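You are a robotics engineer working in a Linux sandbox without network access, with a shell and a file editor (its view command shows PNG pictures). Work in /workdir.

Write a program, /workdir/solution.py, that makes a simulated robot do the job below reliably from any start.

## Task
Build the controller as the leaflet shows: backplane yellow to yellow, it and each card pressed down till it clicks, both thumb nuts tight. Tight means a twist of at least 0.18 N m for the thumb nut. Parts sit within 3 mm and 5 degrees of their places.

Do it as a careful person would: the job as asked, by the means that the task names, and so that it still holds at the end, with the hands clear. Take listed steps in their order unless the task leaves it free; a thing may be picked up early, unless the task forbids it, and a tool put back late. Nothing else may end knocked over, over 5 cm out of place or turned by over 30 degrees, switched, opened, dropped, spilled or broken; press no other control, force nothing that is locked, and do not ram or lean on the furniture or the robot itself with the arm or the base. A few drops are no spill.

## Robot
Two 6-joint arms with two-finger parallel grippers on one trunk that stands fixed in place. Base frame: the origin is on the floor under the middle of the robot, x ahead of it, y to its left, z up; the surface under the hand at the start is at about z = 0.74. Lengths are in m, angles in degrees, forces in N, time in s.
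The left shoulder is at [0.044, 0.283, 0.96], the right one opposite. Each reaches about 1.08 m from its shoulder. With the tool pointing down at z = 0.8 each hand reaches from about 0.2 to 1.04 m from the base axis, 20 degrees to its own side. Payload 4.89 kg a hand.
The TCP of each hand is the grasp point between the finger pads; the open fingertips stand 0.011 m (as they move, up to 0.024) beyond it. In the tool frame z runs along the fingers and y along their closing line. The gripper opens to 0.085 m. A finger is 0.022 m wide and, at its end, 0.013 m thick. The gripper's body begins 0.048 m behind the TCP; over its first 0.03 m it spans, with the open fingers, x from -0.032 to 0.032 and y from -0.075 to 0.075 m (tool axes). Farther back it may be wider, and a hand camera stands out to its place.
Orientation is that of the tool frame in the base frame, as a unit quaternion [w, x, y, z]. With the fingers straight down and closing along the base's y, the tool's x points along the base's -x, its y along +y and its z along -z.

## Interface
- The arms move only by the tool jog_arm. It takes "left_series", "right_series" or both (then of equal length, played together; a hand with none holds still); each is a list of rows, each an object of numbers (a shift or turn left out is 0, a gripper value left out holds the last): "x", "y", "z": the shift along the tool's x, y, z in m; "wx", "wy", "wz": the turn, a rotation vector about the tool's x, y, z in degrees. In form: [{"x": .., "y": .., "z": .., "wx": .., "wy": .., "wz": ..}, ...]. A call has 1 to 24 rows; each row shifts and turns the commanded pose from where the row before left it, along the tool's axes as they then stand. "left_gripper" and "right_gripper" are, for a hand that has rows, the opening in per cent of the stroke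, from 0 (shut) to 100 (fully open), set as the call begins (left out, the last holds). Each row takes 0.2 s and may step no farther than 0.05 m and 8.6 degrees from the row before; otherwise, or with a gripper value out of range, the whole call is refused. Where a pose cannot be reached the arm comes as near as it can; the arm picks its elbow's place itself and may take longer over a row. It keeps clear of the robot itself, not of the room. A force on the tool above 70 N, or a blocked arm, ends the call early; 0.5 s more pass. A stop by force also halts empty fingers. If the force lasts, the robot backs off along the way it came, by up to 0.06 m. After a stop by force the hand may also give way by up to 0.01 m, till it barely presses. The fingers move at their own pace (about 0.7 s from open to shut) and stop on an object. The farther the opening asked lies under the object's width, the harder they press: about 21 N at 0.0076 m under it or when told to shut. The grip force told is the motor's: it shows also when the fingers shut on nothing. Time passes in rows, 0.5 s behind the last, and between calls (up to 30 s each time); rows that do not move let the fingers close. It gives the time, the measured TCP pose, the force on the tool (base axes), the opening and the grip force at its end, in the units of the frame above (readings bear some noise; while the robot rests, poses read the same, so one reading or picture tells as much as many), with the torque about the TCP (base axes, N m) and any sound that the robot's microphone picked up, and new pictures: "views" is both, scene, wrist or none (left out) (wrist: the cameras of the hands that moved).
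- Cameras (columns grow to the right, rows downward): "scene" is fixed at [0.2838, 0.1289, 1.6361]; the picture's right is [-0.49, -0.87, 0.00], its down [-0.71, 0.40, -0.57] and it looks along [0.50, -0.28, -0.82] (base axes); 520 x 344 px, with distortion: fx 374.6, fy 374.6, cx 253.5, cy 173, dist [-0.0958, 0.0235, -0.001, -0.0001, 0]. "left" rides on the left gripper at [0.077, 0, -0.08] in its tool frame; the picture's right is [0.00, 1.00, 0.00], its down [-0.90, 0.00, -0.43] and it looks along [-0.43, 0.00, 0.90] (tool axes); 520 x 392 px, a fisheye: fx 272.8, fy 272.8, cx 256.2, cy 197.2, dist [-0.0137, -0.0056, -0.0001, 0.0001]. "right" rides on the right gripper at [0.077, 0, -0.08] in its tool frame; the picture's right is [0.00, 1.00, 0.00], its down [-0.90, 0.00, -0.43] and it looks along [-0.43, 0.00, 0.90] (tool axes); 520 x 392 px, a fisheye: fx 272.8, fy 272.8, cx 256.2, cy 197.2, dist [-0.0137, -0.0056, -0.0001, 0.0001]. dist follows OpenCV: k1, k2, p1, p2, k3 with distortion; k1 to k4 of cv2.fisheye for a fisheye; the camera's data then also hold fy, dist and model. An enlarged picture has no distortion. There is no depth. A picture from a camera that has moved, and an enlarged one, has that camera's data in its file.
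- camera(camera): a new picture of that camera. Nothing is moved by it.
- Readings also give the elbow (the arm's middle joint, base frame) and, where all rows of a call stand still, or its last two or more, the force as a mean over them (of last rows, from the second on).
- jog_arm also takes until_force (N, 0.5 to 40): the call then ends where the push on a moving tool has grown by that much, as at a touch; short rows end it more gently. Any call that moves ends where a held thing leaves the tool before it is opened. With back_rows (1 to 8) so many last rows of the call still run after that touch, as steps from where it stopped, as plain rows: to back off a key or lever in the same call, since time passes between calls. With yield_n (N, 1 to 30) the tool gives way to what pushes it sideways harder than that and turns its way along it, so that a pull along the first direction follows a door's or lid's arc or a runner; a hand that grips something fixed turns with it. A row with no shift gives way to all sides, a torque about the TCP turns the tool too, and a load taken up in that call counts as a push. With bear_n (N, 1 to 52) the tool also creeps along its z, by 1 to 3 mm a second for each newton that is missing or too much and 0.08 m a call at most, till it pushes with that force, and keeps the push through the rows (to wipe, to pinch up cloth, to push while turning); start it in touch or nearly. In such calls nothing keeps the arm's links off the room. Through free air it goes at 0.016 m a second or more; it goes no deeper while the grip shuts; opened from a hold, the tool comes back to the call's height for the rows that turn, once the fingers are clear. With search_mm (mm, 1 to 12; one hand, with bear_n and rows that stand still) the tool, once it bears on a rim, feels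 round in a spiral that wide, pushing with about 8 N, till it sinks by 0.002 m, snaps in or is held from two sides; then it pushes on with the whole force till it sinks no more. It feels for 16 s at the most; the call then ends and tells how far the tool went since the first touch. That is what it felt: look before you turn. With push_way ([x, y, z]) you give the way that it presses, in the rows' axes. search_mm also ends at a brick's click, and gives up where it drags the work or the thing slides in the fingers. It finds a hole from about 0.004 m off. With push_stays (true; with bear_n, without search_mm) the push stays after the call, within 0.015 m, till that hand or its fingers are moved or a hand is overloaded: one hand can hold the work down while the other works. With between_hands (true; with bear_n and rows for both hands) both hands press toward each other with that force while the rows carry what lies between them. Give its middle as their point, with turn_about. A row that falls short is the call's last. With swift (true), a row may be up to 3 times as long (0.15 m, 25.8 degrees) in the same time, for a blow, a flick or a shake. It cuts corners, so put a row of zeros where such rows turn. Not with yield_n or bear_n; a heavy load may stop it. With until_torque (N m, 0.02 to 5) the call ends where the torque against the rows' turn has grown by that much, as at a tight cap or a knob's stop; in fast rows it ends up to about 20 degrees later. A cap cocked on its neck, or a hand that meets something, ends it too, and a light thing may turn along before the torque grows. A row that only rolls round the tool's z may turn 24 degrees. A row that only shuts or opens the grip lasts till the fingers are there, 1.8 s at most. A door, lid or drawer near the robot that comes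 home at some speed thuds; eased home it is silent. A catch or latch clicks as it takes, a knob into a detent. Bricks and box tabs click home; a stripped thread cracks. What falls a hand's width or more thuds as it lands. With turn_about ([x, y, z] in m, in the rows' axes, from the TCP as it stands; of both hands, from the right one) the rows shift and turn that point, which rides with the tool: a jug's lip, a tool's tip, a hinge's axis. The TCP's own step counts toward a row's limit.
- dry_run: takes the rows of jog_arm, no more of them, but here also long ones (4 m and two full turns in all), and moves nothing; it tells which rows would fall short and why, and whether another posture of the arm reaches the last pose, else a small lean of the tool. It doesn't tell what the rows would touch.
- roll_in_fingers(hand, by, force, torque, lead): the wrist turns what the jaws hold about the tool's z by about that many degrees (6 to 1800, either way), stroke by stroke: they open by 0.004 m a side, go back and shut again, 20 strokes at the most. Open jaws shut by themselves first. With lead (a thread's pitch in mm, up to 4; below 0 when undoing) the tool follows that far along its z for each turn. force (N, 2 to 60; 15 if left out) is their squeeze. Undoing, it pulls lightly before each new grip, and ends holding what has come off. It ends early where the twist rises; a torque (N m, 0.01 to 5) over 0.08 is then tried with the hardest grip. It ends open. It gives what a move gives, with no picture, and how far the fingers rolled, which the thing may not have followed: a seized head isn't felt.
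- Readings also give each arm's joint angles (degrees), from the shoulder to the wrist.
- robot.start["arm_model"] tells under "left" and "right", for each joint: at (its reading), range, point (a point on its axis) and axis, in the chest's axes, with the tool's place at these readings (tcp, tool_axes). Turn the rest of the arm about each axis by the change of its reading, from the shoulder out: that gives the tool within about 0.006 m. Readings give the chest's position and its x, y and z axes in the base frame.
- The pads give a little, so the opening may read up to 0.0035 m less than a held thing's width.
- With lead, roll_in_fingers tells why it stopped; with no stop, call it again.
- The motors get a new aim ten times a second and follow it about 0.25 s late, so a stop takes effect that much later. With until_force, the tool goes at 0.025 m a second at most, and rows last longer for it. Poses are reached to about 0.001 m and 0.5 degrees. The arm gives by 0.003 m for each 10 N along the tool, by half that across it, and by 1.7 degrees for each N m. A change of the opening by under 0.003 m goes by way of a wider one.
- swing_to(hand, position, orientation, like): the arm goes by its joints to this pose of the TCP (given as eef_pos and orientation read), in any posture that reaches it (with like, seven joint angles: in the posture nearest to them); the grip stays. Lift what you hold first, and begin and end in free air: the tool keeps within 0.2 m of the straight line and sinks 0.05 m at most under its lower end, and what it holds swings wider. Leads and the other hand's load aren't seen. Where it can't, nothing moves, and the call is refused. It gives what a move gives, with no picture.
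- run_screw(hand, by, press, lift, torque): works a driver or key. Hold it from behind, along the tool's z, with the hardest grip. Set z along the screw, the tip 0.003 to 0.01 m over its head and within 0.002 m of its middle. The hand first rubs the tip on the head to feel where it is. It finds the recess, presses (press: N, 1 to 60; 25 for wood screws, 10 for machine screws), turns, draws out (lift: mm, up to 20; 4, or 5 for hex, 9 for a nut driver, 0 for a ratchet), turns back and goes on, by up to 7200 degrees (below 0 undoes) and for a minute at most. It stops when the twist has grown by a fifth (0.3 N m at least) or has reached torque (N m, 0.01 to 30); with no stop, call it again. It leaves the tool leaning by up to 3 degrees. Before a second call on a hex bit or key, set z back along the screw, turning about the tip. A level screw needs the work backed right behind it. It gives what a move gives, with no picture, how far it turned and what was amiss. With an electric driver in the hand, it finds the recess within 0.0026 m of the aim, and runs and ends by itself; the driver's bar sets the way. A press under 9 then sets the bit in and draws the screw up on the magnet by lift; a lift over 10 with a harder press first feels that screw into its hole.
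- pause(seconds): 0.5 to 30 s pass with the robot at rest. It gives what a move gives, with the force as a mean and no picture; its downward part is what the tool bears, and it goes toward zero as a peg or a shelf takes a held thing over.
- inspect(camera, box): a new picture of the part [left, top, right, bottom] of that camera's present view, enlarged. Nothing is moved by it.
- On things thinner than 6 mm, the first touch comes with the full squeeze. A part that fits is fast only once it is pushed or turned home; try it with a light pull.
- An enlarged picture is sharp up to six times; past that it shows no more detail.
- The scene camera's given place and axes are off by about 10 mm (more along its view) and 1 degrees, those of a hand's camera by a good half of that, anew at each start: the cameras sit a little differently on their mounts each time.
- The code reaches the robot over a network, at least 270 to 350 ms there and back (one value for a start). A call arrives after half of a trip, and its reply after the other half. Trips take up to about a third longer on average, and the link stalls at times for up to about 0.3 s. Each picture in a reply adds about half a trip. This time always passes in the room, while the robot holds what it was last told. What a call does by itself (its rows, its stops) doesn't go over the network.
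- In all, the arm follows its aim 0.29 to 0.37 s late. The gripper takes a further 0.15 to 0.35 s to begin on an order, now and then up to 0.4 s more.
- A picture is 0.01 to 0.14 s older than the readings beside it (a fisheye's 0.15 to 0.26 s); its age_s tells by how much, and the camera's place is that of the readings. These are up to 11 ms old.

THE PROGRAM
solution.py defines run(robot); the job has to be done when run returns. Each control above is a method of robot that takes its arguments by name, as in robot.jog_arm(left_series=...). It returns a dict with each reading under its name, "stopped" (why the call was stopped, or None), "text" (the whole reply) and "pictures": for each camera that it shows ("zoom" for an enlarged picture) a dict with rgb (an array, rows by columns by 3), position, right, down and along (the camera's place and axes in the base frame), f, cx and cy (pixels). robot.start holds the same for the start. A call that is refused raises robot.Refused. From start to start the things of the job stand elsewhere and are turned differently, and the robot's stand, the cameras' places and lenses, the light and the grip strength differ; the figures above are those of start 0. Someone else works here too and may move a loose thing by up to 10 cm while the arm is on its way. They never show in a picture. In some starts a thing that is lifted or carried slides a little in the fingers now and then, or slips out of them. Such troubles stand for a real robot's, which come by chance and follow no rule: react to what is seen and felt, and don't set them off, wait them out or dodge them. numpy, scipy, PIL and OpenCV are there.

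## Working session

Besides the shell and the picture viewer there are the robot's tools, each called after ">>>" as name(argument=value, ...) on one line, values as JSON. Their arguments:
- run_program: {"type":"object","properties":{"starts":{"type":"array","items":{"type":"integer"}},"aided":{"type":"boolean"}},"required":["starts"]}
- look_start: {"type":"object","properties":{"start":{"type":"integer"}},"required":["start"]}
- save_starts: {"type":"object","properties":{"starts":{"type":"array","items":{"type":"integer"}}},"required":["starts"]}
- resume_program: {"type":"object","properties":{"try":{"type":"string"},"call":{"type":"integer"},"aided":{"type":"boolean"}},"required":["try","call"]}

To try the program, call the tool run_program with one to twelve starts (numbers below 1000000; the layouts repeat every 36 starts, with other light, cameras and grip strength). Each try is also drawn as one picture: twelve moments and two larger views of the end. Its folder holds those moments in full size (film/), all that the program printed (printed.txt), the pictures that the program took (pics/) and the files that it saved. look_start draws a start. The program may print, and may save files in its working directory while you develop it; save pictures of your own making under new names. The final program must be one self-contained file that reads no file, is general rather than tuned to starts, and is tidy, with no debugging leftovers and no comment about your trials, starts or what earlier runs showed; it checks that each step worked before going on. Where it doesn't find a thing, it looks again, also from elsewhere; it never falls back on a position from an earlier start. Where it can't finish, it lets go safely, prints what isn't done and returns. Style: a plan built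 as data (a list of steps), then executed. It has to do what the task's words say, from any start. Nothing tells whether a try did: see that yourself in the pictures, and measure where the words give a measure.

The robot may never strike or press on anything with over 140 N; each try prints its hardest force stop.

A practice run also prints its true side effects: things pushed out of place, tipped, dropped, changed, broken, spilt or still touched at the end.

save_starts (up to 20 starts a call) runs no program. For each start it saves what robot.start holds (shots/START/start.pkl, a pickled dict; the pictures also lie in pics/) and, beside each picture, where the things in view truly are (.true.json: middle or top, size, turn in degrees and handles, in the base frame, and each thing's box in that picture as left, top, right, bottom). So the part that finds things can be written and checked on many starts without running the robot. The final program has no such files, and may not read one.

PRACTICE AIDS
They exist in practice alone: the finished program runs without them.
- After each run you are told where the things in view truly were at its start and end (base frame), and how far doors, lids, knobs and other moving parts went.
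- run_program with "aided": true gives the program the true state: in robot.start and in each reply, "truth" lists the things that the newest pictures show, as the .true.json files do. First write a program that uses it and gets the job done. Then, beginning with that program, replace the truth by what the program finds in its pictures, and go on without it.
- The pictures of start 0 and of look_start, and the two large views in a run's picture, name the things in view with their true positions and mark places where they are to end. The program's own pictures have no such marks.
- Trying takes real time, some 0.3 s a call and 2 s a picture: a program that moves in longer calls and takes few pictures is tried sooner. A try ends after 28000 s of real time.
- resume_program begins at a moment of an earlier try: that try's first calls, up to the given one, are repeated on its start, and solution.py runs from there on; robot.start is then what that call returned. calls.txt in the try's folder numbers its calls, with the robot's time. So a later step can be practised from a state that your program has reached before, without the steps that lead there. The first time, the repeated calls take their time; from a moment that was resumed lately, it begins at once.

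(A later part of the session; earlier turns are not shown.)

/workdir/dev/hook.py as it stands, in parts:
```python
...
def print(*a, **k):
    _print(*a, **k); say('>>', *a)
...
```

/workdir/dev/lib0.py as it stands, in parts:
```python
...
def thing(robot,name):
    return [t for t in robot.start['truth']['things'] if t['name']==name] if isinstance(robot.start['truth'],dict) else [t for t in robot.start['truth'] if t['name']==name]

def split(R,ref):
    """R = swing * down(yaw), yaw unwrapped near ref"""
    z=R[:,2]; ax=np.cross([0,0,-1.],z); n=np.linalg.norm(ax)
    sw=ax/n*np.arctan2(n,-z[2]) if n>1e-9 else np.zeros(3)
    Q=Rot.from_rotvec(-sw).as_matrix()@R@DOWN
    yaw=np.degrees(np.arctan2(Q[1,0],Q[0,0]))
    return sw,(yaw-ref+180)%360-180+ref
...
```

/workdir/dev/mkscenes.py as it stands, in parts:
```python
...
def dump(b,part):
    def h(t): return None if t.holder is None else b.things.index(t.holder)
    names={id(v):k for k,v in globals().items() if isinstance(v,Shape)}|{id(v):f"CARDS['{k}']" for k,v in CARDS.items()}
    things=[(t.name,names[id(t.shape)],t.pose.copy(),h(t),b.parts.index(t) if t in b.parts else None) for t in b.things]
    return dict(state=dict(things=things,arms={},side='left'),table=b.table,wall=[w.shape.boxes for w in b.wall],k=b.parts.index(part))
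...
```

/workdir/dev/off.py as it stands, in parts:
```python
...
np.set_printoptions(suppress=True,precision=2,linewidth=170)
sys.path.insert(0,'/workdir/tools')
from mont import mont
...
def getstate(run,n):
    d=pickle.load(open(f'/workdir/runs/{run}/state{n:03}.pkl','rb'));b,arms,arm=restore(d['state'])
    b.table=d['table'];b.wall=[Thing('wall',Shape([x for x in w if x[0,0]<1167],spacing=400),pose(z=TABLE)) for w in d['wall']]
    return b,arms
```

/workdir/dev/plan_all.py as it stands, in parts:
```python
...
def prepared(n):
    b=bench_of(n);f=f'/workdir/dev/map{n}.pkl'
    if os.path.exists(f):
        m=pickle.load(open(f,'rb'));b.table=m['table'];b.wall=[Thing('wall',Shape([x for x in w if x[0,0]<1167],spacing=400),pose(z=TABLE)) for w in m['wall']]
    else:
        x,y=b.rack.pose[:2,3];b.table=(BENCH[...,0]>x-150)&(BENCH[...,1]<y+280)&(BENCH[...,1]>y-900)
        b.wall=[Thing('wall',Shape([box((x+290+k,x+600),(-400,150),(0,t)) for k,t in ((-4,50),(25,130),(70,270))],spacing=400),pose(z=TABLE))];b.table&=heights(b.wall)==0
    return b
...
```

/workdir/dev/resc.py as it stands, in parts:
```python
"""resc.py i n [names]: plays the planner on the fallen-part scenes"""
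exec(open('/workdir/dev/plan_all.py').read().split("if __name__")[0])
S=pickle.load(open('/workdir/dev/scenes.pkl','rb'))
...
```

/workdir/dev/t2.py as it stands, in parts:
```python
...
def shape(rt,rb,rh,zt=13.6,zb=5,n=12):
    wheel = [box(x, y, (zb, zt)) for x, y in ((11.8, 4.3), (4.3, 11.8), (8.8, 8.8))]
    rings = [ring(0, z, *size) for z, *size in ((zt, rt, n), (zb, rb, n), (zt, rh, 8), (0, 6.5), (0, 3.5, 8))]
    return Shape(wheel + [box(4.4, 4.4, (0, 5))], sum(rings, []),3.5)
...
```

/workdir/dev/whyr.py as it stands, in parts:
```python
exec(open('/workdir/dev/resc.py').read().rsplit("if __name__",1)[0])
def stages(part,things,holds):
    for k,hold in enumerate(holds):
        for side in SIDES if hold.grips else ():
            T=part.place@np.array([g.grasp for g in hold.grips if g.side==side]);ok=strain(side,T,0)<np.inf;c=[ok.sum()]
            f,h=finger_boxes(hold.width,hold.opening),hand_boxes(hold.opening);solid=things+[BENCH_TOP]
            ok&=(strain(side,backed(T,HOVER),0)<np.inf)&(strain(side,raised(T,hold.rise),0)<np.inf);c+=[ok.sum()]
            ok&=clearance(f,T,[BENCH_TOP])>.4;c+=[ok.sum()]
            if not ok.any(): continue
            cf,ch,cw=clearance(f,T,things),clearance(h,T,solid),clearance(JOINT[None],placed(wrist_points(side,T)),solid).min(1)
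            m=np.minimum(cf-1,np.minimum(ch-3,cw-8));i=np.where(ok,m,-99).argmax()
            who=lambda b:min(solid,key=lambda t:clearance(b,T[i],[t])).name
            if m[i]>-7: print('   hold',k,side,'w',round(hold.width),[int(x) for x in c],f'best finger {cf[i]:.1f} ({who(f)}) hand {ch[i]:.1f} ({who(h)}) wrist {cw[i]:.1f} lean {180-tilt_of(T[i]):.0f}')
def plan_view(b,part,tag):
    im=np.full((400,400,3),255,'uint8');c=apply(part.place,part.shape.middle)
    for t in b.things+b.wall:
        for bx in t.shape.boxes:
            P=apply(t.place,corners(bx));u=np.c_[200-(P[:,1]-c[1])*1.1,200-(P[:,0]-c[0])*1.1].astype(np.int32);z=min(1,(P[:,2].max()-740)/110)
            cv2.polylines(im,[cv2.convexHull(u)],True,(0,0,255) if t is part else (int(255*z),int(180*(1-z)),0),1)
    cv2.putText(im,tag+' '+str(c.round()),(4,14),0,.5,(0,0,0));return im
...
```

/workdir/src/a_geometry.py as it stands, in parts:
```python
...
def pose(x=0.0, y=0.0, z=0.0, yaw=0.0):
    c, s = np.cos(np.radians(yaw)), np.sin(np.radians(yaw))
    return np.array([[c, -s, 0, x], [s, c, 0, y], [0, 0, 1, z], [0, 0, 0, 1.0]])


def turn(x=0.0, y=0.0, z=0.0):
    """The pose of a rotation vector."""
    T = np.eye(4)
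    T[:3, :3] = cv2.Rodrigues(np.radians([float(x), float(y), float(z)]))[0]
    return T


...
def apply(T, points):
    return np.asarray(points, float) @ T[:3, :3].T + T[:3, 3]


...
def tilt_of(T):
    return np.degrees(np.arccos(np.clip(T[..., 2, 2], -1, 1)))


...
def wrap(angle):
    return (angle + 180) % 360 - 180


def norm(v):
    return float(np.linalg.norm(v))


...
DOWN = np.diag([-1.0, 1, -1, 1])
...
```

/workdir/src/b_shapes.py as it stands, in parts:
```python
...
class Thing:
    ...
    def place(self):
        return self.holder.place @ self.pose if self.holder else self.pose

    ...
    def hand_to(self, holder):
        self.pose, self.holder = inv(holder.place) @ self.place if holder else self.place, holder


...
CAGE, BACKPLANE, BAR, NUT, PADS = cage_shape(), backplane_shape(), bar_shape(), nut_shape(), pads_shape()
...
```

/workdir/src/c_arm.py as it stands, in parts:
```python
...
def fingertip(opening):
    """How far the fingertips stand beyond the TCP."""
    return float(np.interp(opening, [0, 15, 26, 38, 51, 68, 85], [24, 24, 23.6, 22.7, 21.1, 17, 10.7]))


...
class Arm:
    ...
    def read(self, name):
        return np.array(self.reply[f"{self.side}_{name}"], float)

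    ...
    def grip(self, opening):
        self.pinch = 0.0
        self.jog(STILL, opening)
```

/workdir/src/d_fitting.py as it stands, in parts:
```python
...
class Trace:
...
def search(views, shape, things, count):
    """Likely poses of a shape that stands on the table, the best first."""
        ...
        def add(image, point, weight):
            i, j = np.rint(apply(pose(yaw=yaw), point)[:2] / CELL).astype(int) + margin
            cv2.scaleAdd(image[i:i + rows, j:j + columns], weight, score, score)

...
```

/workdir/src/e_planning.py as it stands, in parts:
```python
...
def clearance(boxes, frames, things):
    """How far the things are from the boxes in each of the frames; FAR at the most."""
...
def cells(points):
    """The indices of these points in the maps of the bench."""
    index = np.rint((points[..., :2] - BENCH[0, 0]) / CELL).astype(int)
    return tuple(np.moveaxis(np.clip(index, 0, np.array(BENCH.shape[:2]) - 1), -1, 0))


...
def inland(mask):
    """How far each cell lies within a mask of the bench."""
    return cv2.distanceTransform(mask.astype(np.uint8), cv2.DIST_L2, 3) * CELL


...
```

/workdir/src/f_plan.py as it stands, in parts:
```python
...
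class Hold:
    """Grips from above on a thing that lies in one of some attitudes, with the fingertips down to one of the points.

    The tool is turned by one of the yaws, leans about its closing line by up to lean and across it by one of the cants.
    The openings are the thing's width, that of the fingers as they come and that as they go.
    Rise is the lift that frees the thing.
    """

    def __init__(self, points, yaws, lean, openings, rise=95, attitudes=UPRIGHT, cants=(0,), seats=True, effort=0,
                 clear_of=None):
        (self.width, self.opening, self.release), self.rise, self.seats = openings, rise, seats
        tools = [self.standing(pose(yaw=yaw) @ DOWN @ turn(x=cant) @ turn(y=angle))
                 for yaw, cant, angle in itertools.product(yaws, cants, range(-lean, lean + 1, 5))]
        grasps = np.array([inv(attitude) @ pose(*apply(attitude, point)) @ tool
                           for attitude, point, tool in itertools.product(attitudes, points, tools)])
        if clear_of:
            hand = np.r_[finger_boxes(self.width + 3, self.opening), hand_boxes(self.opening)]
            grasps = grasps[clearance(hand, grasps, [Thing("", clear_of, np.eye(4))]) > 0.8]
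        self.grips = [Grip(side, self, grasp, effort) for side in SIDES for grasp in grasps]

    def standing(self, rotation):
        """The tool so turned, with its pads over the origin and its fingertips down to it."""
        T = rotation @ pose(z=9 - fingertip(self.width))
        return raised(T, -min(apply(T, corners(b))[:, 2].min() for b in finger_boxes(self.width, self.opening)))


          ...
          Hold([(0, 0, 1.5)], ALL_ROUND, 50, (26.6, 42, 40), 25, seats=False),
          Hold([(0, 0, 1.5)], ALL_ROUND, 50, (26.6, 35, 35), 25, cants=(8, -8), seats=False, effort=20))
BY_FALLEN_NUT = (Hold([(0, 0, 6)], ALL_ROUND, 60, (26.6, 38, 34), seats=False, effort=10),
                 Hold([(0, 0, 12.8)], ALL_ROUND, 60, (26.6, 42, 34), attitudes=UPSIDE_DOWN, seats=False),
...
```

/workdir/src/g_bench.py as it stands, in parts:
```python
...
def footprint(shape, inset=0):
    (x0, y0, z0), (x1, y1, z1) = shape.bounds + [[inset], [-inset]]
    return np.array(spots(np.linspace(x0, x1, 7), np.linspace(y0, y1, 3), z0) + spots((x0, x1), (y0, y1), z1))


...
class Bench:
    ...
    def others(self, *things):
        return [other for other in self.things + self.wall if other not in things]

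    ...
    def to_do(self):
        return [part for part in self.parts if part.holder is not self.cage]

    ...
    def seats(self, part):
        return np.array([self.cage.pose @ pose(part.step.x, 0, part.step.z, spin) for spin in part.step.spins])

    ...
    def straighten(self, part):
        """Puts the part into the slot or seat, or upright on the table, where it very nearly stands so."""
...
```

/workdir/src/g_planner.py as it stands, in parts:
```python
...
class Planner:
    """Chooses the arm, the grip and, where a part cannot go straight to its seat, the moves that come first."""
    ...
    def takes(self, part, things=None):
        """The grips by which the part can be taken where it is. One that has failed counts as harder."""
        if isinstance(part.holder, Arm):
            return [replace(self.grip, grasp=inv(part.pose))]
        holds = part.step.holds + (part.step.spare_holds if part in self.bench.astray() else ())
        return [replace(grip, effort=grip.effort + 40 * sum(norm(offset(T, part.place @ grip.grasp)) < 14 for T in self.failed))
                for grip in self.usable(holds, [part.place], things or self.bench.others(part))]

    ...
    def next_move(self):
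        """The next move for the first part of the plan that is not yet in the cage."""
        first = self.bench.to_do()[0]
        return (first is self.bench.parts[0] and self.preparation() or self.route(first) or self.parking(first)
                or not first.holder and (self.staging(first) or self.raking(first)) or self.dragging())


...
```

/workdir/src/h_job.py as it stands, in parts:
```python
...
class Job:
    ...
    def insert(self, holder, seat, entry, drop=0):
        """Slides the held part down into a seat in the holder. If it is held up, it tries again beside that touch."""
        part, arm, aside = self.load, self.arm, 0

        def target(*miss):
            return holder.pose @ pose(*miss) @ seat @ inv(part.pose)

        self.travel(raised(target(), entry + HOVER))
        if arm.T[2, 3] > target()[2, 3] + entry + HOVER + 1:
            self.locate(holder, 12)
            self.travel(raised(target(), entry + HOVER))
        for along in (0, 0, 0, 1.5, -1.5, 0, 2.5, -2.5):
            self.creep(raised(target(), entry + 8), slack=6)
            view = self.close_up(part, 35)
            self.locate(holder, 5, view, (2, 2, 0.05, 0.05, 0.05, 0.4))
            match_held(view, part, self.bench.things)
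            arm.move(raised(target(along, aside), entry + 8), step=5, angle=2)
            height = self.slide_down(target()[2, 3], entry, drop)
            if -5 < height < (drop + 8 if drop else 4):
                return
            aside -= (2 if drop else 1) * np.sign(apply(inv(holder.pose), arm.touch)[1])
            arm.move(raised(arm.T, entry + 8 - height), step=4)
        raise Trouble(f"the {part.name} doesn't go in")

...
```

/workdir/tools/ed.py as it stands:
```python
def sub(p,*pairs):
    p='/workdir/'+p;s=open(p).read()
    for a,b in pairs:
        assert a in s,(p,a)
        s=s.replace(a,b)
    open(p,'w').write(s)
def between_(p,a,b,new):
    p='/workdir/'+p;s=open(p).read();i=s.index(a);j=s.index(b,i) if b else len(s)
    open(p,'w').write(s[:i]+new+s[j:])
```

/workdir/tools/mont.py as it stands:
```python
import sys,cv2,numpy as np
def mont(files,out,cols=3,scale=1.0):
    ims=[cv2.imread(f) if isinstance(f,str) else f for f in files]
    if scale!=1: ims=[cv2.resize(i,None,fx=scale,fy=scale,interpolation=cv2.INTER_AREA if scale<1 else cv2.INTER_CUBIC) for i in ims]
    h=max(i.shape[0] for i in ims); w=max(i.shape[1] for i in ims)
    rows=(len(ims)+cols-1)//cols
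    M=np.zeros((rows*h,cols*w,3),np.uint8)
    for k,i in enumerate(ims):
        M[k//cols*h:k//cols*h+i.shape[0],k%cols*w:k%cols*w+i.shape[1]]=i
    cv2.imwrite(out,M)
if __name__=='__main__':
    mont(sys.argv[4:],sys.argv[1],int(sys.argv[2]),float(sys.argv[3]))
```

```bash
cd /workdir && cat > /tmp/e6.py <<'EOF'
import sys; sys.path.insert(0,'/workdir/tools')
from ed import *
sub('src/f_plan.py',
('''    Rise is the lift that frees the thing.
''','''    Rise is the lift that frees the thing, and beyond is how far the fingertips reach past the point.
'''),
('''                 clear_of=None):
''','''                 clear_of=None, beyond=9):
'''),
('self.standing(pose(yaw=yaw) @ DOWN @ turn(x=cant) @ turn(y=angle))','self.standing(pose(yaw=yaw) @ DOWN @ turn(x=cant) @ turn(y=angle), beyond)'),
('def standing(self, rotation):','def standing(self, rotation, beyond):'),
('pose(z=9 - fingertip(self.width))','pose(z=beyond - fingertip(self.width))'),
('''cants=(8, -8), seats=False, effort=20))
''','''cants=(8, -8), seats=False, effort=20),
          Hold([(0, 0, 1.5)], range(5, 360, 10), 55, (26.6, 42, 40), 25, seats=False, effort=40, beyond=2))
'''))
EOF
python3 /tmp/e6.py; cat > /tmp/t1.py <<'EOF'
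exec(open('/workdir/dev/off.py').read())
b,arms=getstate('034_start217',41);nut=max((p for p in b.parts if p.shape is NUT),key=lambda p:p.pose[0,3]);p=Planner(b)
for x in (1090,1100,1103,1105,1108):
    nut.pose=pose(x,145,740);t=time.time();m=p.next_move();print(x,len(p.takes(nut)),m.manner,m.thing.name,180-tilt_of(m.thing.place@m.grip.grasp),m.grip.effort,time.time()-t)
EOF
OMP_NUM_THREADS=1 python3 /tmp/t1.py; grep -n "POP\|pop" -B8 -A12 runs/034_start211/log.txt | cut -c1-160 | head -60
```

```text
1090 0 install backplane 0.0 0.9989115762236799 3.504110097885132
1100 0 install backplane 0.0 0.9989115762236799 6.66840386390686
1103 0 install backplane 0.0 0.9989115762236799 6.423266410827637
1105 0 install backplane 0.0 0.9989115762236799 6.313924312591553
1108 0 install backplane 0.0 0.9989115762236799 6.25835919380188
42-[104 266s v16]   ease True Ft [-0.8 -1.7  1.6] M [36.7 16.6  1.1] w 38.4
43-[105 267s v16]   touch 7.8 short F [ 0.  -1.5 -7.9]
44-[111 277s v16]   ease True Ft [-0.7 -2.6 -3.2] M [-61.3  10.3  17.5] w 38.4
45-[112 278s v16]   touch 7.7 short F [-0.8 -0.7 -5.8]
46-[118 289s v16]   ease True Ft [ 1.3 -4.4 -5. ] M [-25.5  27.   19.6] w 38.4
47-[119 290s v16]   touch 5.4 short F [ 0.3  0.1 -6.5]
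48-[125 301s v16]   ease True Ft [-0.6 -3.5  0.3] M [11.5 33.6  9.7] w 38.4
49-[126 302s v16]   touch 6.4 short F [-0.2 -0.3 -7.5]
50:[127 304s v16]    ! heard: pop
51-[132 313s v16]   ease True Ft [-0.4 -0.1 -2.4] M [ 6.1  1.8 -0.1] w 38.4
52-[133 314s v16]    ! heard: snap
53-[133 314s v16]   touch 6.8 short F [ 1.1 -0.8 -6.6]
54-[139 325s v16]   ease True Ft [ 2.1  0.8 -6.1] M [-60.9   1.3   4.5] w 38.4
55-[140 326s v16]   touch 6.1 short F [ 1.3  0.8 -6.8]
56-[146 336s v16]   ease True Ft [-2.  -3.7 -2.4] M [-20.7  17.8  25.5] w 38.4
57-[147 338s v16]   touch 6.7 short F [ 1.4  1.7 -8.6]
58-[153 348s v16]   ease True Ft [-0.3  4.8 -4.7] M [  4.9 -19.2 -16.1] w 38.4
59-[154 349s v16]   touch 6.4 short F [ 0.1  0.9 -7. ]
60-[160 360s v16]   ease True Ft [ 0.2 -2.4 -3.2] M [-41.6  26.6  20. ] w 38.4
61-[161 361s v16]   touch 6.2 short F [-2.9  2.1 -3.8]
62-[167 372s v16]   ease True Ft [-1.5  0.5 -0.7] M [ 67.8  -0.5 -10.6] w 38.4
63-[168 372s v16]   touch 5.3 short F [ 0.4 -0.9 -8. ]
64-[174 383s v16]   ease True Ft [ 2.4 -2.3 -2.1] M [33.9 17.8  7.2] w 38.4
65:[175 384s v16]    ! heard: pop
66-[175 384s v16]   touch 9.4 short F [ 0.1  0.2 -0.1]
67-[181 395s v16]   ease True Ft [ 1.8  0.1 -3.4] M [-1.  4. -8.] w 38.4
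68-[182 396s v16]    ! heard: snap
69-[182 396s v16]   touch 5.2 short F [ 1.3 -0.7 -8. ]
70-[188 407s v16]   ease True Ft [-1.6 -4.2 -3.9] M [47.4  9.2  1.9] w 38.4
71-[189 408s v16]   touch 5.8 short F [-1.  -0.9 -5.8]
72-[195 419s v16]   ease True Ft [ 1.6 -3.1 -3.8] M [-49.4  27.9  25.2] w 38.4
73-[196 420s v16]   touch 5.2 short F [-1.   0.3 -4.2]
74-[202 431s v16]   ease True Ft [-0.7 -2.2 -2.3] M [33.9 21.7  4.2] w 38.4
75-[203 432s v16]   touch 5.3 short F [ 0.8 -1.3 -7.8]
76-[209 442s v16]   ease True Ft [-1.6  0.9 -0.6] M [ 78.5  -3.  -20.9] w 38.4
77-[210 443s v16]   touch 4.7 short F [-0.6 -1.2 -2.3]
```

```bash
cd /workdir && sed -n '26,42p;77,96p' runs/034_start211/log.txt | cut -c1-170; cat > /tmp/t1.py <<'EOF'
exec(open('/workdir/dev/off.py').read())
src=open('/workdir/dev/whyr.py').read();exec(src[src.index('def stages'):src.index('def plan_view')])
b,arms=getstate('034_start217',41);nut=max((p for p in b.parts if p.shape is NUT),key=lambda p:p.pose[0,3]);p=Planner(b)
for x in (1090,1105):
    nut.pose=pose(x,145,740);print(x);stages(nut,b.others(nut),nut.step.holds)
print([(bx[0,0],bx[0,1],bx[1,1]) for bx in b.wall[0].shape.boxes if bx[1,2]<30])
EOF
OMP_NUM_THREADS=1 python3 /tmp/t1.py | sed 's/np.float64//g'
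```

```text
[62 171s v11] == install backplane right lean 0 w 38 from [ 786. -606.  740.] yaw -60 tilt 0 to [ 787. -308.  751.] yaw 88 tilt 0 (3s)
[66 184s v12]   fit backplane  [-0.6  0.8  0.  -0.  -0.  -0.2] sup 0.79 col 0.88 err [ 0.3 -1.  -0.4] yaw -0.2 tilt 0
[70 194s v13]   fit backplane  [-0.   0.7 -0.   0.   0.  -0.1] sup 0.76 col 0.71 err [ 0.9 -0.6 -0.4] yaw -0.3 tilt 0
[73 202s v13]   grip 0 Ft [-0.  -0.1 -1.3] M [-16.5   6.7   2. ] w 38.4
[76 210s v14]   fit cage  [ 1.9 -1.9  0.  -0.  -0.  -0.1] sup 0.85 col 0.92 err [1.6 0.1 0.3] yaw -0.1 tilt 0
[79 220s v15]   fit cage  [-1.   0.5  0.   0.  -0.  -0. ] sup 0.69 col 0.00 err [ 1.  -0.9  0.3] yaw -0.2 tilt 0
[79 220s v15]   fit backplane HELD [-0.  -1.3  0.3 -0.4 -0.   0.1] sup 0.72 col 0.80 err [-0.2  0.1  0.7] yaw -0.0 tilt 0
[81 225s v15]   touch 4.8 short F [-0.6 -0.1 -0.1]
[86 234s v15]    ! heard: snap
[86 234s v15]   ease False Ft [  2.6  -2.1 -10.4] M [27.3  6.9  3.2] w 38.4
[86 234s v15]   down at 4.2
[89 238s v16]   fit cage  [-0.1 -2.4 -0.   0.  -0.   0.2] sup 0.51 col 0.00 err [ 2.4 -1.1 -6.8] yaw -0.0 tilt 0
[89 238s v16]   fit backplane HELD [ 0.   0.6 -0.3  1.7  0.   0. ] sup 0.67 col 0.00 err [ 0.5 -0.8  4.3] yaw -0.2 tilt 0
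[91 243s v16]   touch 3.9 short F [ 1.2 -0.5 -9.4]
[97 254s v16]   ease True Ft [-1.7  2.8  1.5] M [ 66.   10.5 -17.6] w 38.4
[98 255s v16]   touch 6.5 short F [ 2.   0.1 -7.1]
[104 266s v16]   ease True Ft [-0.8 -1.7  1.6] M [36.7 16.6  1.1] w 38.4
[210 443s v16]   touch 4.7 short F [-0.6 -1.2 -2.3]
[216 454s v16]   ease True Ft [-2.  -0.8 -2. ] M [15.3 24.5 14.6] w 38.4
[217 455s v16]   touch 5.5 short F [ 0.6 -0.5 -6.2]
[223 466s v16]   ease True Ft [-1.9  0.7 -1.5] M [40.7 15.5  5. ] w 38.4
[224 466s v16]   touch 4.2 short F [-1.   1.9 -4.4]
[230 477s v16]   ease True Ft [ 0.9  2.7 -2.3] M [ 33.3 -27.3 -28.8] w 38.4
[230 477s v16]   down at -5.0
[231 481s v16]   grip 43 Ft [ 0.2 -0.7 -1.2] M [ 1. -0. -0.] w 43.4
[232 482s v16] == install red card right lean 0 w 12 from [788.  31. 745.] yaw -90 tilt 0 to [ 788. -377.  754.] yaw 88 tilt 0 (0s)
[236 493s v17]   fit card rack  [ 0.3  2.5 -0.   0.   0.  -0. ] sup 0.80 col 0.77 
[239 499s v18]   fit red card  [-1.2  0.6 -0.  -0.   0.7  0.1] sup 0.95 col 0.93 err [ 0.9 -0.4  0.2] yaw -0.0 tilt 1
[242 507s v18]   grip 0 Ft [-0.   0.4 -0.3] M [ 5.  1. -1.] w 11.8
[247 520s v19]   fit cage  [-3.7  0.7  0.   0.  -0.   0.3] sup 0.86 col 0.92 err [0.6 0.2 0.3] yaw 0.3 tilt 0
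[247 520s v19]   fit red card HELD [ 0.1 -0.4 -0.  -0.1 -0.1 -0. ] sup 0.88 col 0.86 err [ 1.3 -0.  -0.3] yaw -0.0 tilt 0
[250 528s v19]   down at 16.9
[251 530s v19]   grip 16 Ft [-0.2 -0.9  0.1] M [-2.9  3.1  3. ] w 15.7
[256 540s v19]    ! heard: snap
[256 540s v19]   touch 7.4 short F [-0.3  0.3 -0.6]
[256 540s v19]   ease False Ft [0.3 0.3 0.6] M [-0.9  4.   2. ] w 0.0
[256 540s v19]   down at 1.4
1090
1105
[((1160.0), (-454.5), (-451.5)), ((1144.0), (-451.5), (-448.5)), ((1128.0), (-448.5), (-445.5)), ((1104.0), (-445.5), (-442.5)), ((1088.0), (-442.5), (-439.5)), ((1072.0), (-439.5), (-436.5)), ((1064.0), (-436.5), (-433.5)), ((1056.0), (-433.5), (-430.5)), ((1040.0), (-430.5), (-403.5)), ((1016.0), (-403.5), (-355.5)), ((1024.0), (-355.5), (-337.5)), ((1032.0), (-337.5), (-295.5)), ((1040.0), (-295.5), (-247.5)), ((1048.0), (-247.5), (-214.5)), ((1056.0), (-214.5), (-169.5)), ((1064.0), (-169.5), (-124.5)), ((1072.0), (-124.5), (-91.5)), ((1080.0), (-91.5), (-49.5)), ((1088.0), (-49.5), (1.5)), ((1096.0), (1.5), (7.5)), ((1104.0), (7.5), (10.5)), ((1104.0), (217.5), (220.5)), ((1088.0), (220.5), (253.5)), ((1080.0), (253.5), (304.5)), ((1072.0), (304.5), (352.5)), ((1064.0), (352.5), (373.5)), ((1072.0), (373.5), (385.5)), ((1080.0), (385.5), (391.5)), ((1104.0), (391.5), (400.5))]
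```

```bash
cd /workdir && cat > /tmp/e7.py <<'EOF'
import sys; sys.path.insert(0,'/workdir/tools')
from ed import *
sub('src/h_job.py',
('''        part, arm, aside = self.load, self.arm, 0
''','''        part, arm, latched, aside = self.load, self.arm, self.latched, 0
'''),
('''            if -5 < height < (drop + 8 if drop else 4):
''','''            if self.latched > latched or -5 < height < (drop + 8 if drop else 4):
'''))
EOF
python3 /tmp/e7.py; cat > dev/moved.py <<'EOF'
exec(open('/workdir/dev/off.py').read())
import re
for f in sorted(glob.glob('/workdir/runs/0[2-9][0-9]_*/log.txt')):
    r=f.split('/')[-2];L=open(f).read().split('\n');last=None
    if r[:3]<'028' or 'DROP' in '\n'.join(L): continue
    for l in L:
        m=re.search(r'\[(\d+) .*== (\w+) (.*?) (left|right) .*? from \[(.*?)\] yaw (\S+)',l)
        if m and (not last or m.group(5)!=last.group(5)): last=m
        m=re.search(r'find (.*?) True \[(.*?)\] yaw (\S+)',l)
        if m and last and last.group(3)==m.group(1):
            a,b_=[np.array(s.split(),float) for s in (last.group(5),m.group(2))]
            try:
                b,_=getstate(r,int(last.group(1)));t=min((t for t in b.things if t.name==m.group(1)),key=lambda t:norm(t.place[:3,3]-a))
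                c=clearance(t.shape.boxes,pose(*b_,float(m.group(3))),[o for o in b.things if o is not t])
            except Exception as e: c=np.nan
            print(r,last.group(2),m.group(1),a[:2],(b_-a)[:2],f'{norm(b_-a):.0f} turn {wrap(float(m.group(3))-float(last.group(6))):.0f} clear {c:.0f}')
EOF
OMP_NUM_THREADS=1 python3 dev/moved.py; cat dev/plan_all.py
```

```text
030_start146 drag cage [ 922. -123.] [-90. -75.] 117 turn 23 clear 30
030_start146 drag cage [ 832. -198.] [ -8. -48.] 49 turn 39 clear 22
030_start154 lay thumb nut [963. 165.] [ 1. -2.] 2 turn 0 clear 30
030_start154 lay thumb nut [964. 163.] [0. 1.] 1 turn 0 clear 30
030_start154 lay thumb nut [964. 164.] [ 0. -1.] 1 turn 0 clear 30
030_start154 install thumb nut [732. 169.] [-1.  1.] 1 turn 0 clear 20
030_start154 install thumb nut [731. 170.] [0. 0.] 0 turn 0 clear 20
030_start157 install thumb nut [669.  61.] [ 51. -46.] 69 turn 0 clear 19
030_start164 rake retaining bar [1003.  -98.] [-101.  -37.] 108 turn -19 clear 1
030_start169 lay thumb nut [847. 213.] [0. 0.] 0 turn 0 clear 30
030_start169 lay thumb nut [847. 213.] [0. 1.] 1 turn 0 clear 30
030_start174 lay thumb nut [ 757. -169.] [-18. -91.] 93 turn 0 clear 30
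030_start174 lay thumb nut [ 739. -260.] [-2. -1.] 2 turn 0 clear 30
030_start174 install thumb nut [732.  96.] [ 0. -4.] 4 turn 0 clear 23
030_start174 install thumb nut [732.  92.] [0. 1.] 1 turn 0 clear 24
030_start174 install thumb nut [732.  93.] [-1. -1.] 1 turn 0 clear 23
030_start174 install thumb nut [731.  92.] [ 1. -1.] 1 turn 0 clear 22
030_start174 install thumb nut [ 768. -660.] [-4.  0.] 4 turn 0 clear 30
030_start174 install thumb nut [ 764. -660.] [-1. -1.] 1 turn 0 clear 30
030_start174 install thumb nut [ 763. -661.] [1. 1.] 1 turn 0 clear 30
032_start182 drag cage [ 924. -123.] [-90. -75.] 117 turn 22 clear 30
032_start182 drag cage [ 834. -198.] [-14. -50.] 52 turn 33 clear 20
032_start191 install backplane [ 655. -476.] [  2. -75.] 75 turn -1 clear 30
034_start206 install thumb nut [714. 168.] [-26.  77.] 81 turn 0 clear 30
034_start207 install retaining bar [ 887. -123.] [21. 52.] 56 turn -2 clear 30
034_start213 install backplane [ 754. -478.] [ 78. -17.] 80 turn 1 clear 26
034_start217 lay thumb nut [1007.  116.] [95. 27.] 99 turn 0 clear 30
exec(open('/workdir/dev/off.py').read())
import os
def prepared(n):
    b=bench_of(n);f=f'/workdir/dev/map{n}.pkl'
    if os.path.exists(f):
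        m=pickle.load(open(f,'rb'));b.table=m['table'];b.wall=[Thing('wall',Shape([x for x in w if x[0,0]<1167],spacing=400),pose(z=TABLE)) for w in m['wall']]
    else:
        x,y=b.rack.pose[:2,3];b.table=(BENCH[...,0]>x-150)&(BENCH[...,1]<y+280)&(BENCH[...,1]>y-900)
        b.wall=[Thing('wall',Shape([box((x+290+k,x+600),(-400,150),(0,t)) for k,t in ((-4,50),(25,130),(70,270))],spacing=400),pose(z=TABLE))];b.table&=heights(b.wall)==0
    return b
def desc(m):
    T=m.thing.place@m.grip.grasp;lean=round(180-tilt_of(T))
    return f"{m.grip.side[0]}{lean or ''}"
def simulate(n,b=None):
    b=b or prepared(n);p=Planner(b);t0=time.time();out=[];was=[];im=None
    for k in range(30):
        if not b.to_do(): break
        m=p.rescue() or p.next_move()
        if not m: out.append('NONE '+b.to_do()[0].name);break
        t=m.thing
        if m.manner=='install':
            if im is None: im=mapim(b,n,was)
            out.append(desc(m));t.pose,t.holder=m.goal,None;t.hand_to(b.cage)
            if t.step.top:
                if not p.usable([Hold([t.step.top], ALONG_X + ALONG_Y, 35, (0, 0, 0), 25)],[t.place],b.others(t)): out[-1]+='!'
            continue
        old=t.place.copy();pl=((m.goal-old)@m.grip.grasp)[:2,3];was.append(block(t));d=pl if m.manner=='rake' else (m.goal-t.place)[:2,3]
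        out.append(f"[{m.manner} {t.name.split()[-1]} {desc(m)} {d.round()}{' turn %d'%wrap(yaw_of(m.goal)-yaw_of(t.place)) if m.manner=='drag' else ''}]")
        t.pose,t.holder=m.goal.copy(),None
        if m.manner=='rake': t.pose=pose(*pl*(1-5/norm(pl)))@old
        if m.manner=='park': b.straighten(t)
    print(n,' '.join(out),f'{time.time()-t0:.0f}s',flush=True);cv2.imwrite(f'/tmp/p{n:02}.png',mapim(b,n,was) if im is None else im)
if __name__=='__main__':
    for n in eval(sys.argv[1]): simulate(n)
```

```bash
cd /workdir && cat > dev/person.py <<'EOF'
"""person.py i n samples: the planner against a person who moves the part that the arm is going for"""
exec(open('/workdir/dev/plan_all.py').read().split("if __name__")[0])
def snap(b): return [(t,t.pose.copy(),t.holder) for t in b.things]
def back(s):
    for t,p,h in s: t.pose,t.holder=p.copy(),h
def do(b,m):
    t=m.thing;old=t.place.copy()
    if m.manner=='install': t.pose,t.holder=m.goal.copy(),None;return t.hand_to(b.cage)
    pl=((m.goal-old)@m.grip.grasp)[:2,3];t.pose,t.holder=m.goal.copy(),None
    if m.manner=='rake': t.pose=pose(*pl*(1-5/norm(pl)))@old
    if m.manner=='park': b.straighten(t)
def finish(b,part):
    p=Planner(b);out=[]
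    for k in range(24):
        if part.holder is b.cage: return True,out
        first=b.to_do()[0]
        if first.step.drop: first.pose,first.holder=b.seats(first)[0],None;first.hand_to(b.cage);continue
        m=p.next_move()
        if not m: return False,out+['NONE '+first.name]
        if m.manner!='install': out.append(m.manner+'-'+m.thing.name.split()[-1])
        do(b,m)
    return False,out+['LOOP']
def cases(n,count):
    b=prepared(n);p=Planner(b);rng=np.random.default_rng(n);seen=set();S=[]
    while b.to_do():
        first=b.to_do()[0]
        if first.step.drop: first.pose,first.holder=b.seats(first)[0],None;first.hand_to(b.cage);continue
        m=p.next_move()
        if not m: print(n,'BASE NONE');break
        if m.thing.step and m.thing not in seen: seen.add(m.thing);S.append((m.thing,snap(b)))
        do(b,m)
    for part,s in S:
        for k in range(count):
            for _ in range(50):
                back(s);a=rng.uniform(0,6.283);T=pose(*rng.uniform(50,100)*np.array([np.cos(a),np.sin(a)]))@part.pose
                if clearance(part.shape.boxes,T,b.others(part))>15 and inland(b.table)[cells(apply(T,footprint(part.shape)))].min()>10: break
            else: continue
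            part.pose=T;yield b,part,k
if __name__=='__main__':
  os.makedirs('/workdir/dev/pers',exist_ok=True)
  for n in list(range(36))[int(sys.argv[1])::int(sys.argv[2])]:
    for b,part,k in cases(n,int(sys.argv[3])):
        t0=time.time();T=part.pose;s=snap(b);early=b.to_do()[0] is b.parts[0];ok,out=finish(b,part);i=b.parts.index(part)
        print(n,i,k,part.name.split()[-1],'early' if early else 'late','ok' if ok else 'FAIL',T[:2,3].round(),*out,f'{time.time()-t0:.0f}s',flush=True)
        if not ok: pickle.dump([(p,h and b.things.index(h)) for t,p,h in s],open(f'/workdir/dev/pers/{n}.{i}.{k}.pkl','wb'))
EOF
export OMP_NUM_THREADS=1; (python3 dev/person.py 0 2 3 > /tmp/q0.txt 2>&1 &) ; (python3 dev/person.py 1 2 3 > /tmp/q1.txt 2>&1 &); sleep 560; cat /tmp/q0.txt /tmp/q1.txt | awk '{print $4,$5,$6}' | sort | uniq -c; grep -h "FAIL\|BASE\|Error" /tmp/q0.txt /tmp/q1.txt; tail -qn1 /tmp/q0.txt /tmp/q1.txt
```

```text
     26 backplane early ok
      8 bar early ok
     18 bar late ok
     30 nut early ok
     21 nut late ok
2 9 1 bar early ok [ 750. -106.] lay-bar drag-cage lay-nut lay-nut 139s
15 0 1 backplane early ok [ 733. -505.] 6s
```

```bash
cd /workdir && cat src/a_geometry.py; sed -n '1,59p;161,183p' src/b_shapes.py; sed -n '93,211p' src/d_fitting.py
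```

```text
"""Builds the controller of the leaflet: backplane, six cards, filter, fan, bar and two thumb nuts.

Lengths are in mm and angles in degrees; poses are 4 x 4 matrices. Parts are found by fitting
their edges to the pictures of the hand cameras, which are first calibrated on the fingers.
"""
import collections
import contextlib
import functools
import itertools
import re
from dataclasses import dataclass, replace

import cv2
import numpy as np
from numpy.linalg import inv
from scipy.ndimage import median_filter, minimum_filter
from scipy.optimize import linear_sum_assignment
from scipy.spatial.transform import Rotation

TABLE = 740.0
SIDES = ("right", "left")


class Trouble(Exception):
    """A step did not go as it should."""


class Stuck(Exception):
    """The job cannot go on."""


# ---------------------------------------------------------------- poses

def pose(x=0.0, y=0.0, z=0.0, yaw=0.0):
    c, s = np.cos(np.radians(yaw)), np.sin(np.radians(yaw))
    return np.array([[c, -s, 0, x], [s, c, 0, y], [0, 0, 1, z], [0, 0, 0, 1.0]])


def turn(x=0.0, y=0.0, z=0.0):
    """The pose of a rotation vector."""
    T = np.eye(4)
    T[:3, :3] = cv2.Rodrigues(np.radians([float(x), float(y), float(z)]))[0]
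    return T


def twist(v):
    """The pose of a shift and a rotation vector."""
    T = turn(*v[3:])
    T[:3, 3] = v[:3]
    return T


def untwist(T):
    return np.r_[T[:3, 3], Rotation.from_matrix(T[:3, :3]).as_rotvec(degrees=True)]


def placed(points):
    """The poses that stand at these points."""
    T = np.tile(np.eye(4), points.shape[:-1] + (1, 1))
    T[..., :3, 3] = points
    return T


def apply(T, points):
    return np.asarray(points, float) @ T[:3, :3].T + T[:3, 3]


def nudged(T, v):
    """T shifted and turned about its own origin, along the base's axes."""
    out = turn(*v[3:]) @ T
    out[:3, 3] = T[:3, 3] + v[:3]
    return out


def offset(A, B):
    """The nudge that takes A to B."""
    spin = Rotation.from_matrix(B[:3, :3] @ A[:3, :3].T).as_rotvec(degrees=True)
    return np.r_[B[:3, 3] - A[:3, 3], spin]


def raised(T, height):
    return pose(z=height) @ T


def backed(T, way):
    """A tool pose drawn back along the fingers."""
    return T @ pose(z=-way)


def on_table(T):
    return pose(*T[:2, 3], TABLE, yaw_of(T))


def yaw_of(T):
    return np.degrees(np.arctan2(T[1, 0], T[0, 0]))


def tilt_of(T):
    return np.degrees(np.arccos(np.clip(T[..., 2, 2], -1, 1)))


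def rotation_between(a, b):
    """The rotation vector that turns one direction into another."""
    axis = np.cross(a, b)
    return axis / norm(axis) * np.degrees(np.arctan2(norm(axis), np.dot(a, b))) if norm(axis) > 1e-9 else np.array(
        [180.0 * (np.dot(a, b) < 0), 0, 0])


def wrap(angle):
    return (angle + 180) % 360 - 180


def norm(v):
    return float(np.linalg.norm(v))


def lengths(vectors):
    return np.linalg.norm(vectors, axis=-1)


DOWN = np.diag([-1.0, 1, -1, 1])
PAD_MIDDLE = pose(z=15)
MOUNT = pose(77, 0, -80) @ turn(y=-25.5) @ pose(yaw=90)


# ---------------------------------------------------------------- shapes

def box(x, y, z):
    """A box from three ranges; a single number stands for a range to both sides."""
    return np.array([np.sort([-r, r] if np.isscalar(r) else r) for r in (x, y, z)], float).T


def mirrored(axis, *boxes):
    flip = np.where(np.arange(3) == "xy".index(axis), -1, 1)
    return [*boxes, *(np.sort(b * flip, axis=0) for b in boxes)]


def shifted(boxes, xs):
    return [b + [x, 0, 0] for x in xs for b in boxes]


def ring(x, z, radius, count=12):
    angles = np.linspace(0, 2 * np.pi, count + 1)
    points = np.c_[x + radius * np.cos(angles), radius * np.sin(angles), np.full(count + 1, z)]
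    return list(zip(points, points[1:]))


def corners(b):
    return np.array(list(itertools.product(*b.T)))


def outline(boxes):
    return [(c[i], c[i | bit]) for c in map(corners, boxes) for i in range(8) for bit in (1, 2, 4) if not i & bit]


def dotted(lines, spacing):
    """The lines cut into short pieces."""
    pieces = []
    for a, b in np.array(lines, float):
        count = max(1, round(norm(b - a) / spacing))
        pieces += [a + np.outer([k + 0.12, k + 0.88], b - a) / count for k in range(count)]
    return np.array(pieces)


def hidden(points, eye, boxes):
    """Which of the points the boxes hide from the eye."""
    rays = (eye - points).T
    rays = 1 / np.where(np.abs(rays) < 1e-9, 1e-9, rays)[:, None]
    low, high = ((boxes[:, k].T[..., None] + inset - points.T[:, None]) * rays for k, inset in ((0, 0.15), (1, -0.15)))
    enter, leave = np.minimum(low, high).max(0), np.maximum(low, high).min(0)
    return ((enter < leave) & (leave > 0) & (enter < 1)).any(0)


def spots(xs, ys, z):
    return [(x, y, z) for x in xs for y in ys]


class Shape:
    """Solid boxes, and the pieces of edge and coloured spots by which they are recognised."""

    def __init__(self, boxes, lines=None, spacing=8.0, **colours):
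        self.boxes = np.array(boxes)
    lines = np.array([((11, 49.2, -26.4), (11, 49.2, 7)), ((11, 44.1, -26.4), (11, 44.1, 7)),
                      ((-11, 42.7, -24.4), (-11, 42.7, 7)), ((-7, 42.7, 11.1), (7, 42.7, 11.1)),
                      ((8.7, 44.2, 10.6), (8.7, 49.2, 10.6)), ((11, 44.5, -26.4), (11, 49.7, -26.4)),
                      ((15, 10, -52.1), (15, 19, -52.1))])
    return Shape([box(1, 1, (-200, -199))], [*lines, *(lines * [1, -1, 1])], 4.0)


CAGE, BACKPLANE, BAR, NUT, PADS = cage_shape(), backplane_shape(), bar_shape(), nut_shape(), pads_shape()
RACK, STAND = holder_shape(102, RACK_SLOTS), holder_shape(50, STAND_SLOTS)
FAN, FILTER = cassette_shape(8.8, "dark"), cassette_shape(3.9, "orange")
CARDS = {colour: card_shape(colour, depth) for colour, depth in dict(red=12, blue=4, white=4, green=4, yellow=11).items()}
LOADED_RACK = functools.reduce(lambda rack, slot: rack.holding(CARDS["blue"], slot), RACK_SLOTS, RACK)
LOADED_STAND = STAND.holding(FAN, STAND_SLOTS[0]).holding(FILTER, STAND_SLOTS[1], "orange")
FULL_CAGE = Shape([box(130, 58, (0, 60)), box(110, 50, (60, 90)), box(135, 24, (90, 112))])


def hand_in_view(opening):
    """Boxes that cover what the fingers and the palm hide from the hand's own camera."""
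    inner, tip = opening / 2 + 0.3, fingertip(opening)
    return np.array(mirrored("y", box(12, (inner, inner + 7.5), (-20, tip + 1)),
                             box(12, (inner + 7, inner + 14), (-20, tip - 4)),
                             box(19, (inner - 0.12 * opening, inner + 42), (-80, tip - 38)))
                    + [box(16, 45, (-80, -51))])
class Trace:
    """The pieces of edge that a view shows of a thing and of what it holds, and the picture's edges beside each."""

    def __init__(self, view, thing, things, reach):
        self.view, self.thing, self.frame = view, thing, view.frame_of(thing) @ thing.pivot
        riders = [apply(rider.pose, rider.shape.pieces) for rider in things if rider.holder is thing]
        ends = apply(view.frame_of(thing), np.concatenate([thing.shape.pieces] + riders))
        pixels = view.project(ends)
        run = pixels[:, 1] - pixels[:, 0]
        shown = view.within(pixels).all(1) & (np.linalg.norm(run, axis=1) > 2)
        if thing.shape is not PADS:
            shown[shown] = view.clear(ends[shown].reshape(-1, 3), things).reshape(-1, 2).all(1)
        self.count = int(shown.sum())
        if not self.count:
            return
        self.points, pixels, run = ends[shown].mean(1), pixels[shown], run[shown]
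        normal = run[:, ::-1] * [-1, 1] / np.linalg.norm(run, axis=1, keepdims=True)
        middle = view.project(self.points)
        self.slope = np.stack([((view.project(self.points + 0.01 * axis) - middle) * normal).sum(1) / 0.01
                               for axis in np.eye(3)], 1)
        self.worth = np.ones(self.count)
        if thing.holder is view.arm and thing.shape is not PADS:
            # An edge that is seen nearly from the pads' plane tells nothing of a slide along them.
            own = self.slope @ self.frame[:3, :3]
            own *= np.abs(own) > 0.14 * lengths(own)[:, None]
            self.slope, self.worth = own @ self.frame[:3, :3].T, np.where(own[:, ::2].any(1), 1, 0.3)
        beside = np.arange(-reach - 1.0, reach + 1.1, 0.5)
        strip = (middle[:, None, None] + run[:, None, None] * np.linspace(-0.5, 0.5, 7)[:, None, None]
                 + normal[:, None, None] * beside[:, None])
        profile = sample(view.tones, strip).mean(1)
        steep = np.linalg.norm(profile[:, 2:] - profile[:, :-2], axis=2)
        before, here, after = steep[:, :-2], steep[:, 1:-1], steep[:, 2:]
        self.strength = np.minimum(here / 14, 1) * ((here >= before) & (here > after) & (here > 2.5))
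        self.beside = beside[2:-2] + np.clip(0.25 * (before - after) / np.minimum(before - 2 * here + after, -1e-6),
                                             -0.25, 0.25)
        self.reach = reach

    def lever(self, frame):
        """Pixels that each piece moves for a twist of its thing in that frame (given in the camera's)."""
        slope = self.slope @ frame[:3, :3]
        return np.c_[slope, np.radians(np.cross(apply(inv(frame), self.points), slope))]

    def nearest(self):
        """How far beside each piece its edge lies, and how plain that is."""
        best = (np.sqrt(self.strength) * np.exp(-2 * (self.beside / self.reach) ** 2)).argmax(1)
        rows = np.arange(self.count)
        return self.beside[rows, best], self.strength[rows, best]

    def votes(self, twists):
        """How many pieces meet an edge after each of these twists of the thing."""
        echo = cv2.GaussianBlur(self.strength.astype(np.float32), (0, 0), 2.5, sigmaY=0.01)
        echo = np.pad(echo - echo.mean(1, keepdims=True), ((0, 0), (1, 1)))
        shifts = (twists @ self.lever(self.frame).T).astype(np.float32)
        columns = np.clip(np.rint(2 * shifts + echo.shape[1] // 2), 0, echo.shape[1] - 1).astype(np.int16)
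        return echo[np.arange(self.count), columns].sum(1)


def traces_of(views, wanted, things, reach):
    traces = [Trace(view, thing, things, reach) for view in views for thing in wanted]
    return [trace for trace in traces if trace.count]


def sweep(view, thing, things, spans, count=1):
    """Poses of the thing, within spans about its pivot, at which many of its edges meet the picture's."""
    spans = np.array(spans, float)
    probe = Trace(view, thing, things, 1)
    if not probe.count:
        return [thing.pose]
    pixels = np.abs(probe.lever(probe.frame))[probe.worth == probe.worth.max()] * spans
    steps = np.minimum(np.ceil(np.percentile(pixels, 75, axis=0) / 1.5), 15).astype(int)
    grid = np.array(list(itertools.product(*(np.arange(-n, n + 1) for n in steps))))
    shares = grid / np.maximum(steps, 1)
    trace = Trace(view, thing, things, int(min(np.percentile(pixels.sum(1), 90), 70)) + 3)
    votes = trace.votes(shares * spans)
    votes, poses = votes - 0.03 * votes.max() * (shares ** 2).sum(1), []
    for _ in range(count):
        best = votes.argmax()
        poses.append(thing.twisted(spans * shares[best]))
        votes[np.abs(grid - grid[best]).max(1) < 3] = -np.inf
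    return poses


def fit(views, wanted, things, reaches=(5, 4, 3, 2, 2), mount_doubt=None):
    """Moves the wanted things, each within its doubt, till their edges lie on those of the views.

    With mount_doubt the camera's mount and the views' poses are fitted too.
    """
    doubts = [doubt for doubt in wanted.values()]
    if mount_doubt is not None:
        doubts += [VIEW_DOUBT] * len(views) + [mount_doubt]
    prior = np.diag(np.maximum(np.concatenate(doubts), 1e-4) ** -2.0)
    moved = np.zeros(len(prior))
    for reach in reaches:
        traces = traces_of(views, wanted, things, reach)
        if not traces:
            return
        blocks = []
        for trace in traces:
            block = np.zeros((trace.count, len(doubts), 6))
            block[:, list(wanted).index(trace.thing)] = trace.lever(trace.frame)
            if mount_doubt is not None:
                block[:, -1] = -trace.lever(np.eye(4))
                if trace.thing.holder is not trace.view.arm:
                    block[:, len(wanted) + views.index(trace.view)] = -trace.lever(inv(trace.view.arm.mount))
            blocks.append(block.reshape(trace.count, -1))
        J = np.concatenate(blocks)
        gaps, trust = np.concatenate([trace.nearest() for trace in traces], axis=1)
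        step = np.zeros(len(prior))
        for _ in range(6):
            weighted = J.T * trust / (1 + ((gaps - J @ step) / (0.22 * reach)) ** 2)
            step = np.linalg.solve(weighted @ J + prior, weighted @ gaps - prior @ moved)
        moved += step
        changes = step.reshape(-1, 6)
        for thing, change in zip(wanted, changes):
            thing.pose = thing.twisted(change)
        if mount_doubt is not None:
            for view, change in zip(views, changes[len(wanted):]):
                view.tool = view.tool @ twist(change)
            views[0].arm.mount = views[0].arm.mount @ twist(changes[-1])
```

```bash
cd /workdir && cat tools/build.py; python3 -m pyflakes --version 2>&1 | head -1; cat src/*.py > /tmp/all.py; awk 'length>120 {print FILENAME":"FNR": "length}' src/*.py | tr '\n' ' '; python3 - <<'EOF'
import re,collections,ast
s=open('/tmp/all.py').read();c=collections.Counter(re.findall(r'[A-Za-z_]\w*',s));t=ast.parse(s)
names=set()
for n in ast.walk(t):
    if isinstance(n,(ast.FunctionDef,ast.ClassDef)): names.add(n.name)
    if isinstance(n,ast.Name) and isinstance(n.ctx,ast.Store): names.add(n.id)
    if isinstance(n,ast.Attribute) and isinstance(n.ctx,ast.Store): names.add(n.attr)
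    if isinstance(n,ast.alias): names.add(n.asname or n.name)
print([n for n in names if c[n]==1])
for f in ast.walk(t):
    if isinstance(f,ast.FunctionDef):
        st={n.id for n in ast.walk(f) if isinstance(n,ast.Name) and isinstance(n.ctx,ast.Store)}|{a.arg for a in f.args.args}
        ld={n.id for n in ast.walk(f) if isinstance(n,ast.Name) and isinstance(n.ctx,ast.Load)}
        u=st-ld-{'_','self'}
        if u: print(f.name,u)
EOF
```

```text
import sys,glob
parts=sorted(glob.glob('/workdir/src/*.py'))
open('/workdir/solution.py','w').write((''.join(open(p).read() for p in parts+sys.argv[1:])).rstrip()+'\n')
python3.13: No module named pyflakes
src/b_shapes.py:171: 122 src/d_fitting2.py:6: 124 src/d_fitting2.py:25: 128 src/d_fitting2.py:33: 121 src/d_fitting2.py:48: 126 src/e_planning.py:44: 121 src/e_planning.py:105: 123 src/f_plan.py:103: 129 src/f_plan.py:105: 123 src/f_plan.py:113: 126 src/f_plan.py:123: 124 src/g_planner.py:54: 128 src/g_planner.py:122: 121 src/g_planner.py:160: 130 src/g_planner.py:162: 121 src/g_planner.py:163: 121 src/g_planner.py:164: 123 src/g_planner.py:173: 123 src/h_job.py:69: 125 src/h_job.py:339: 123 src/h_job.py:355: 123 []
```

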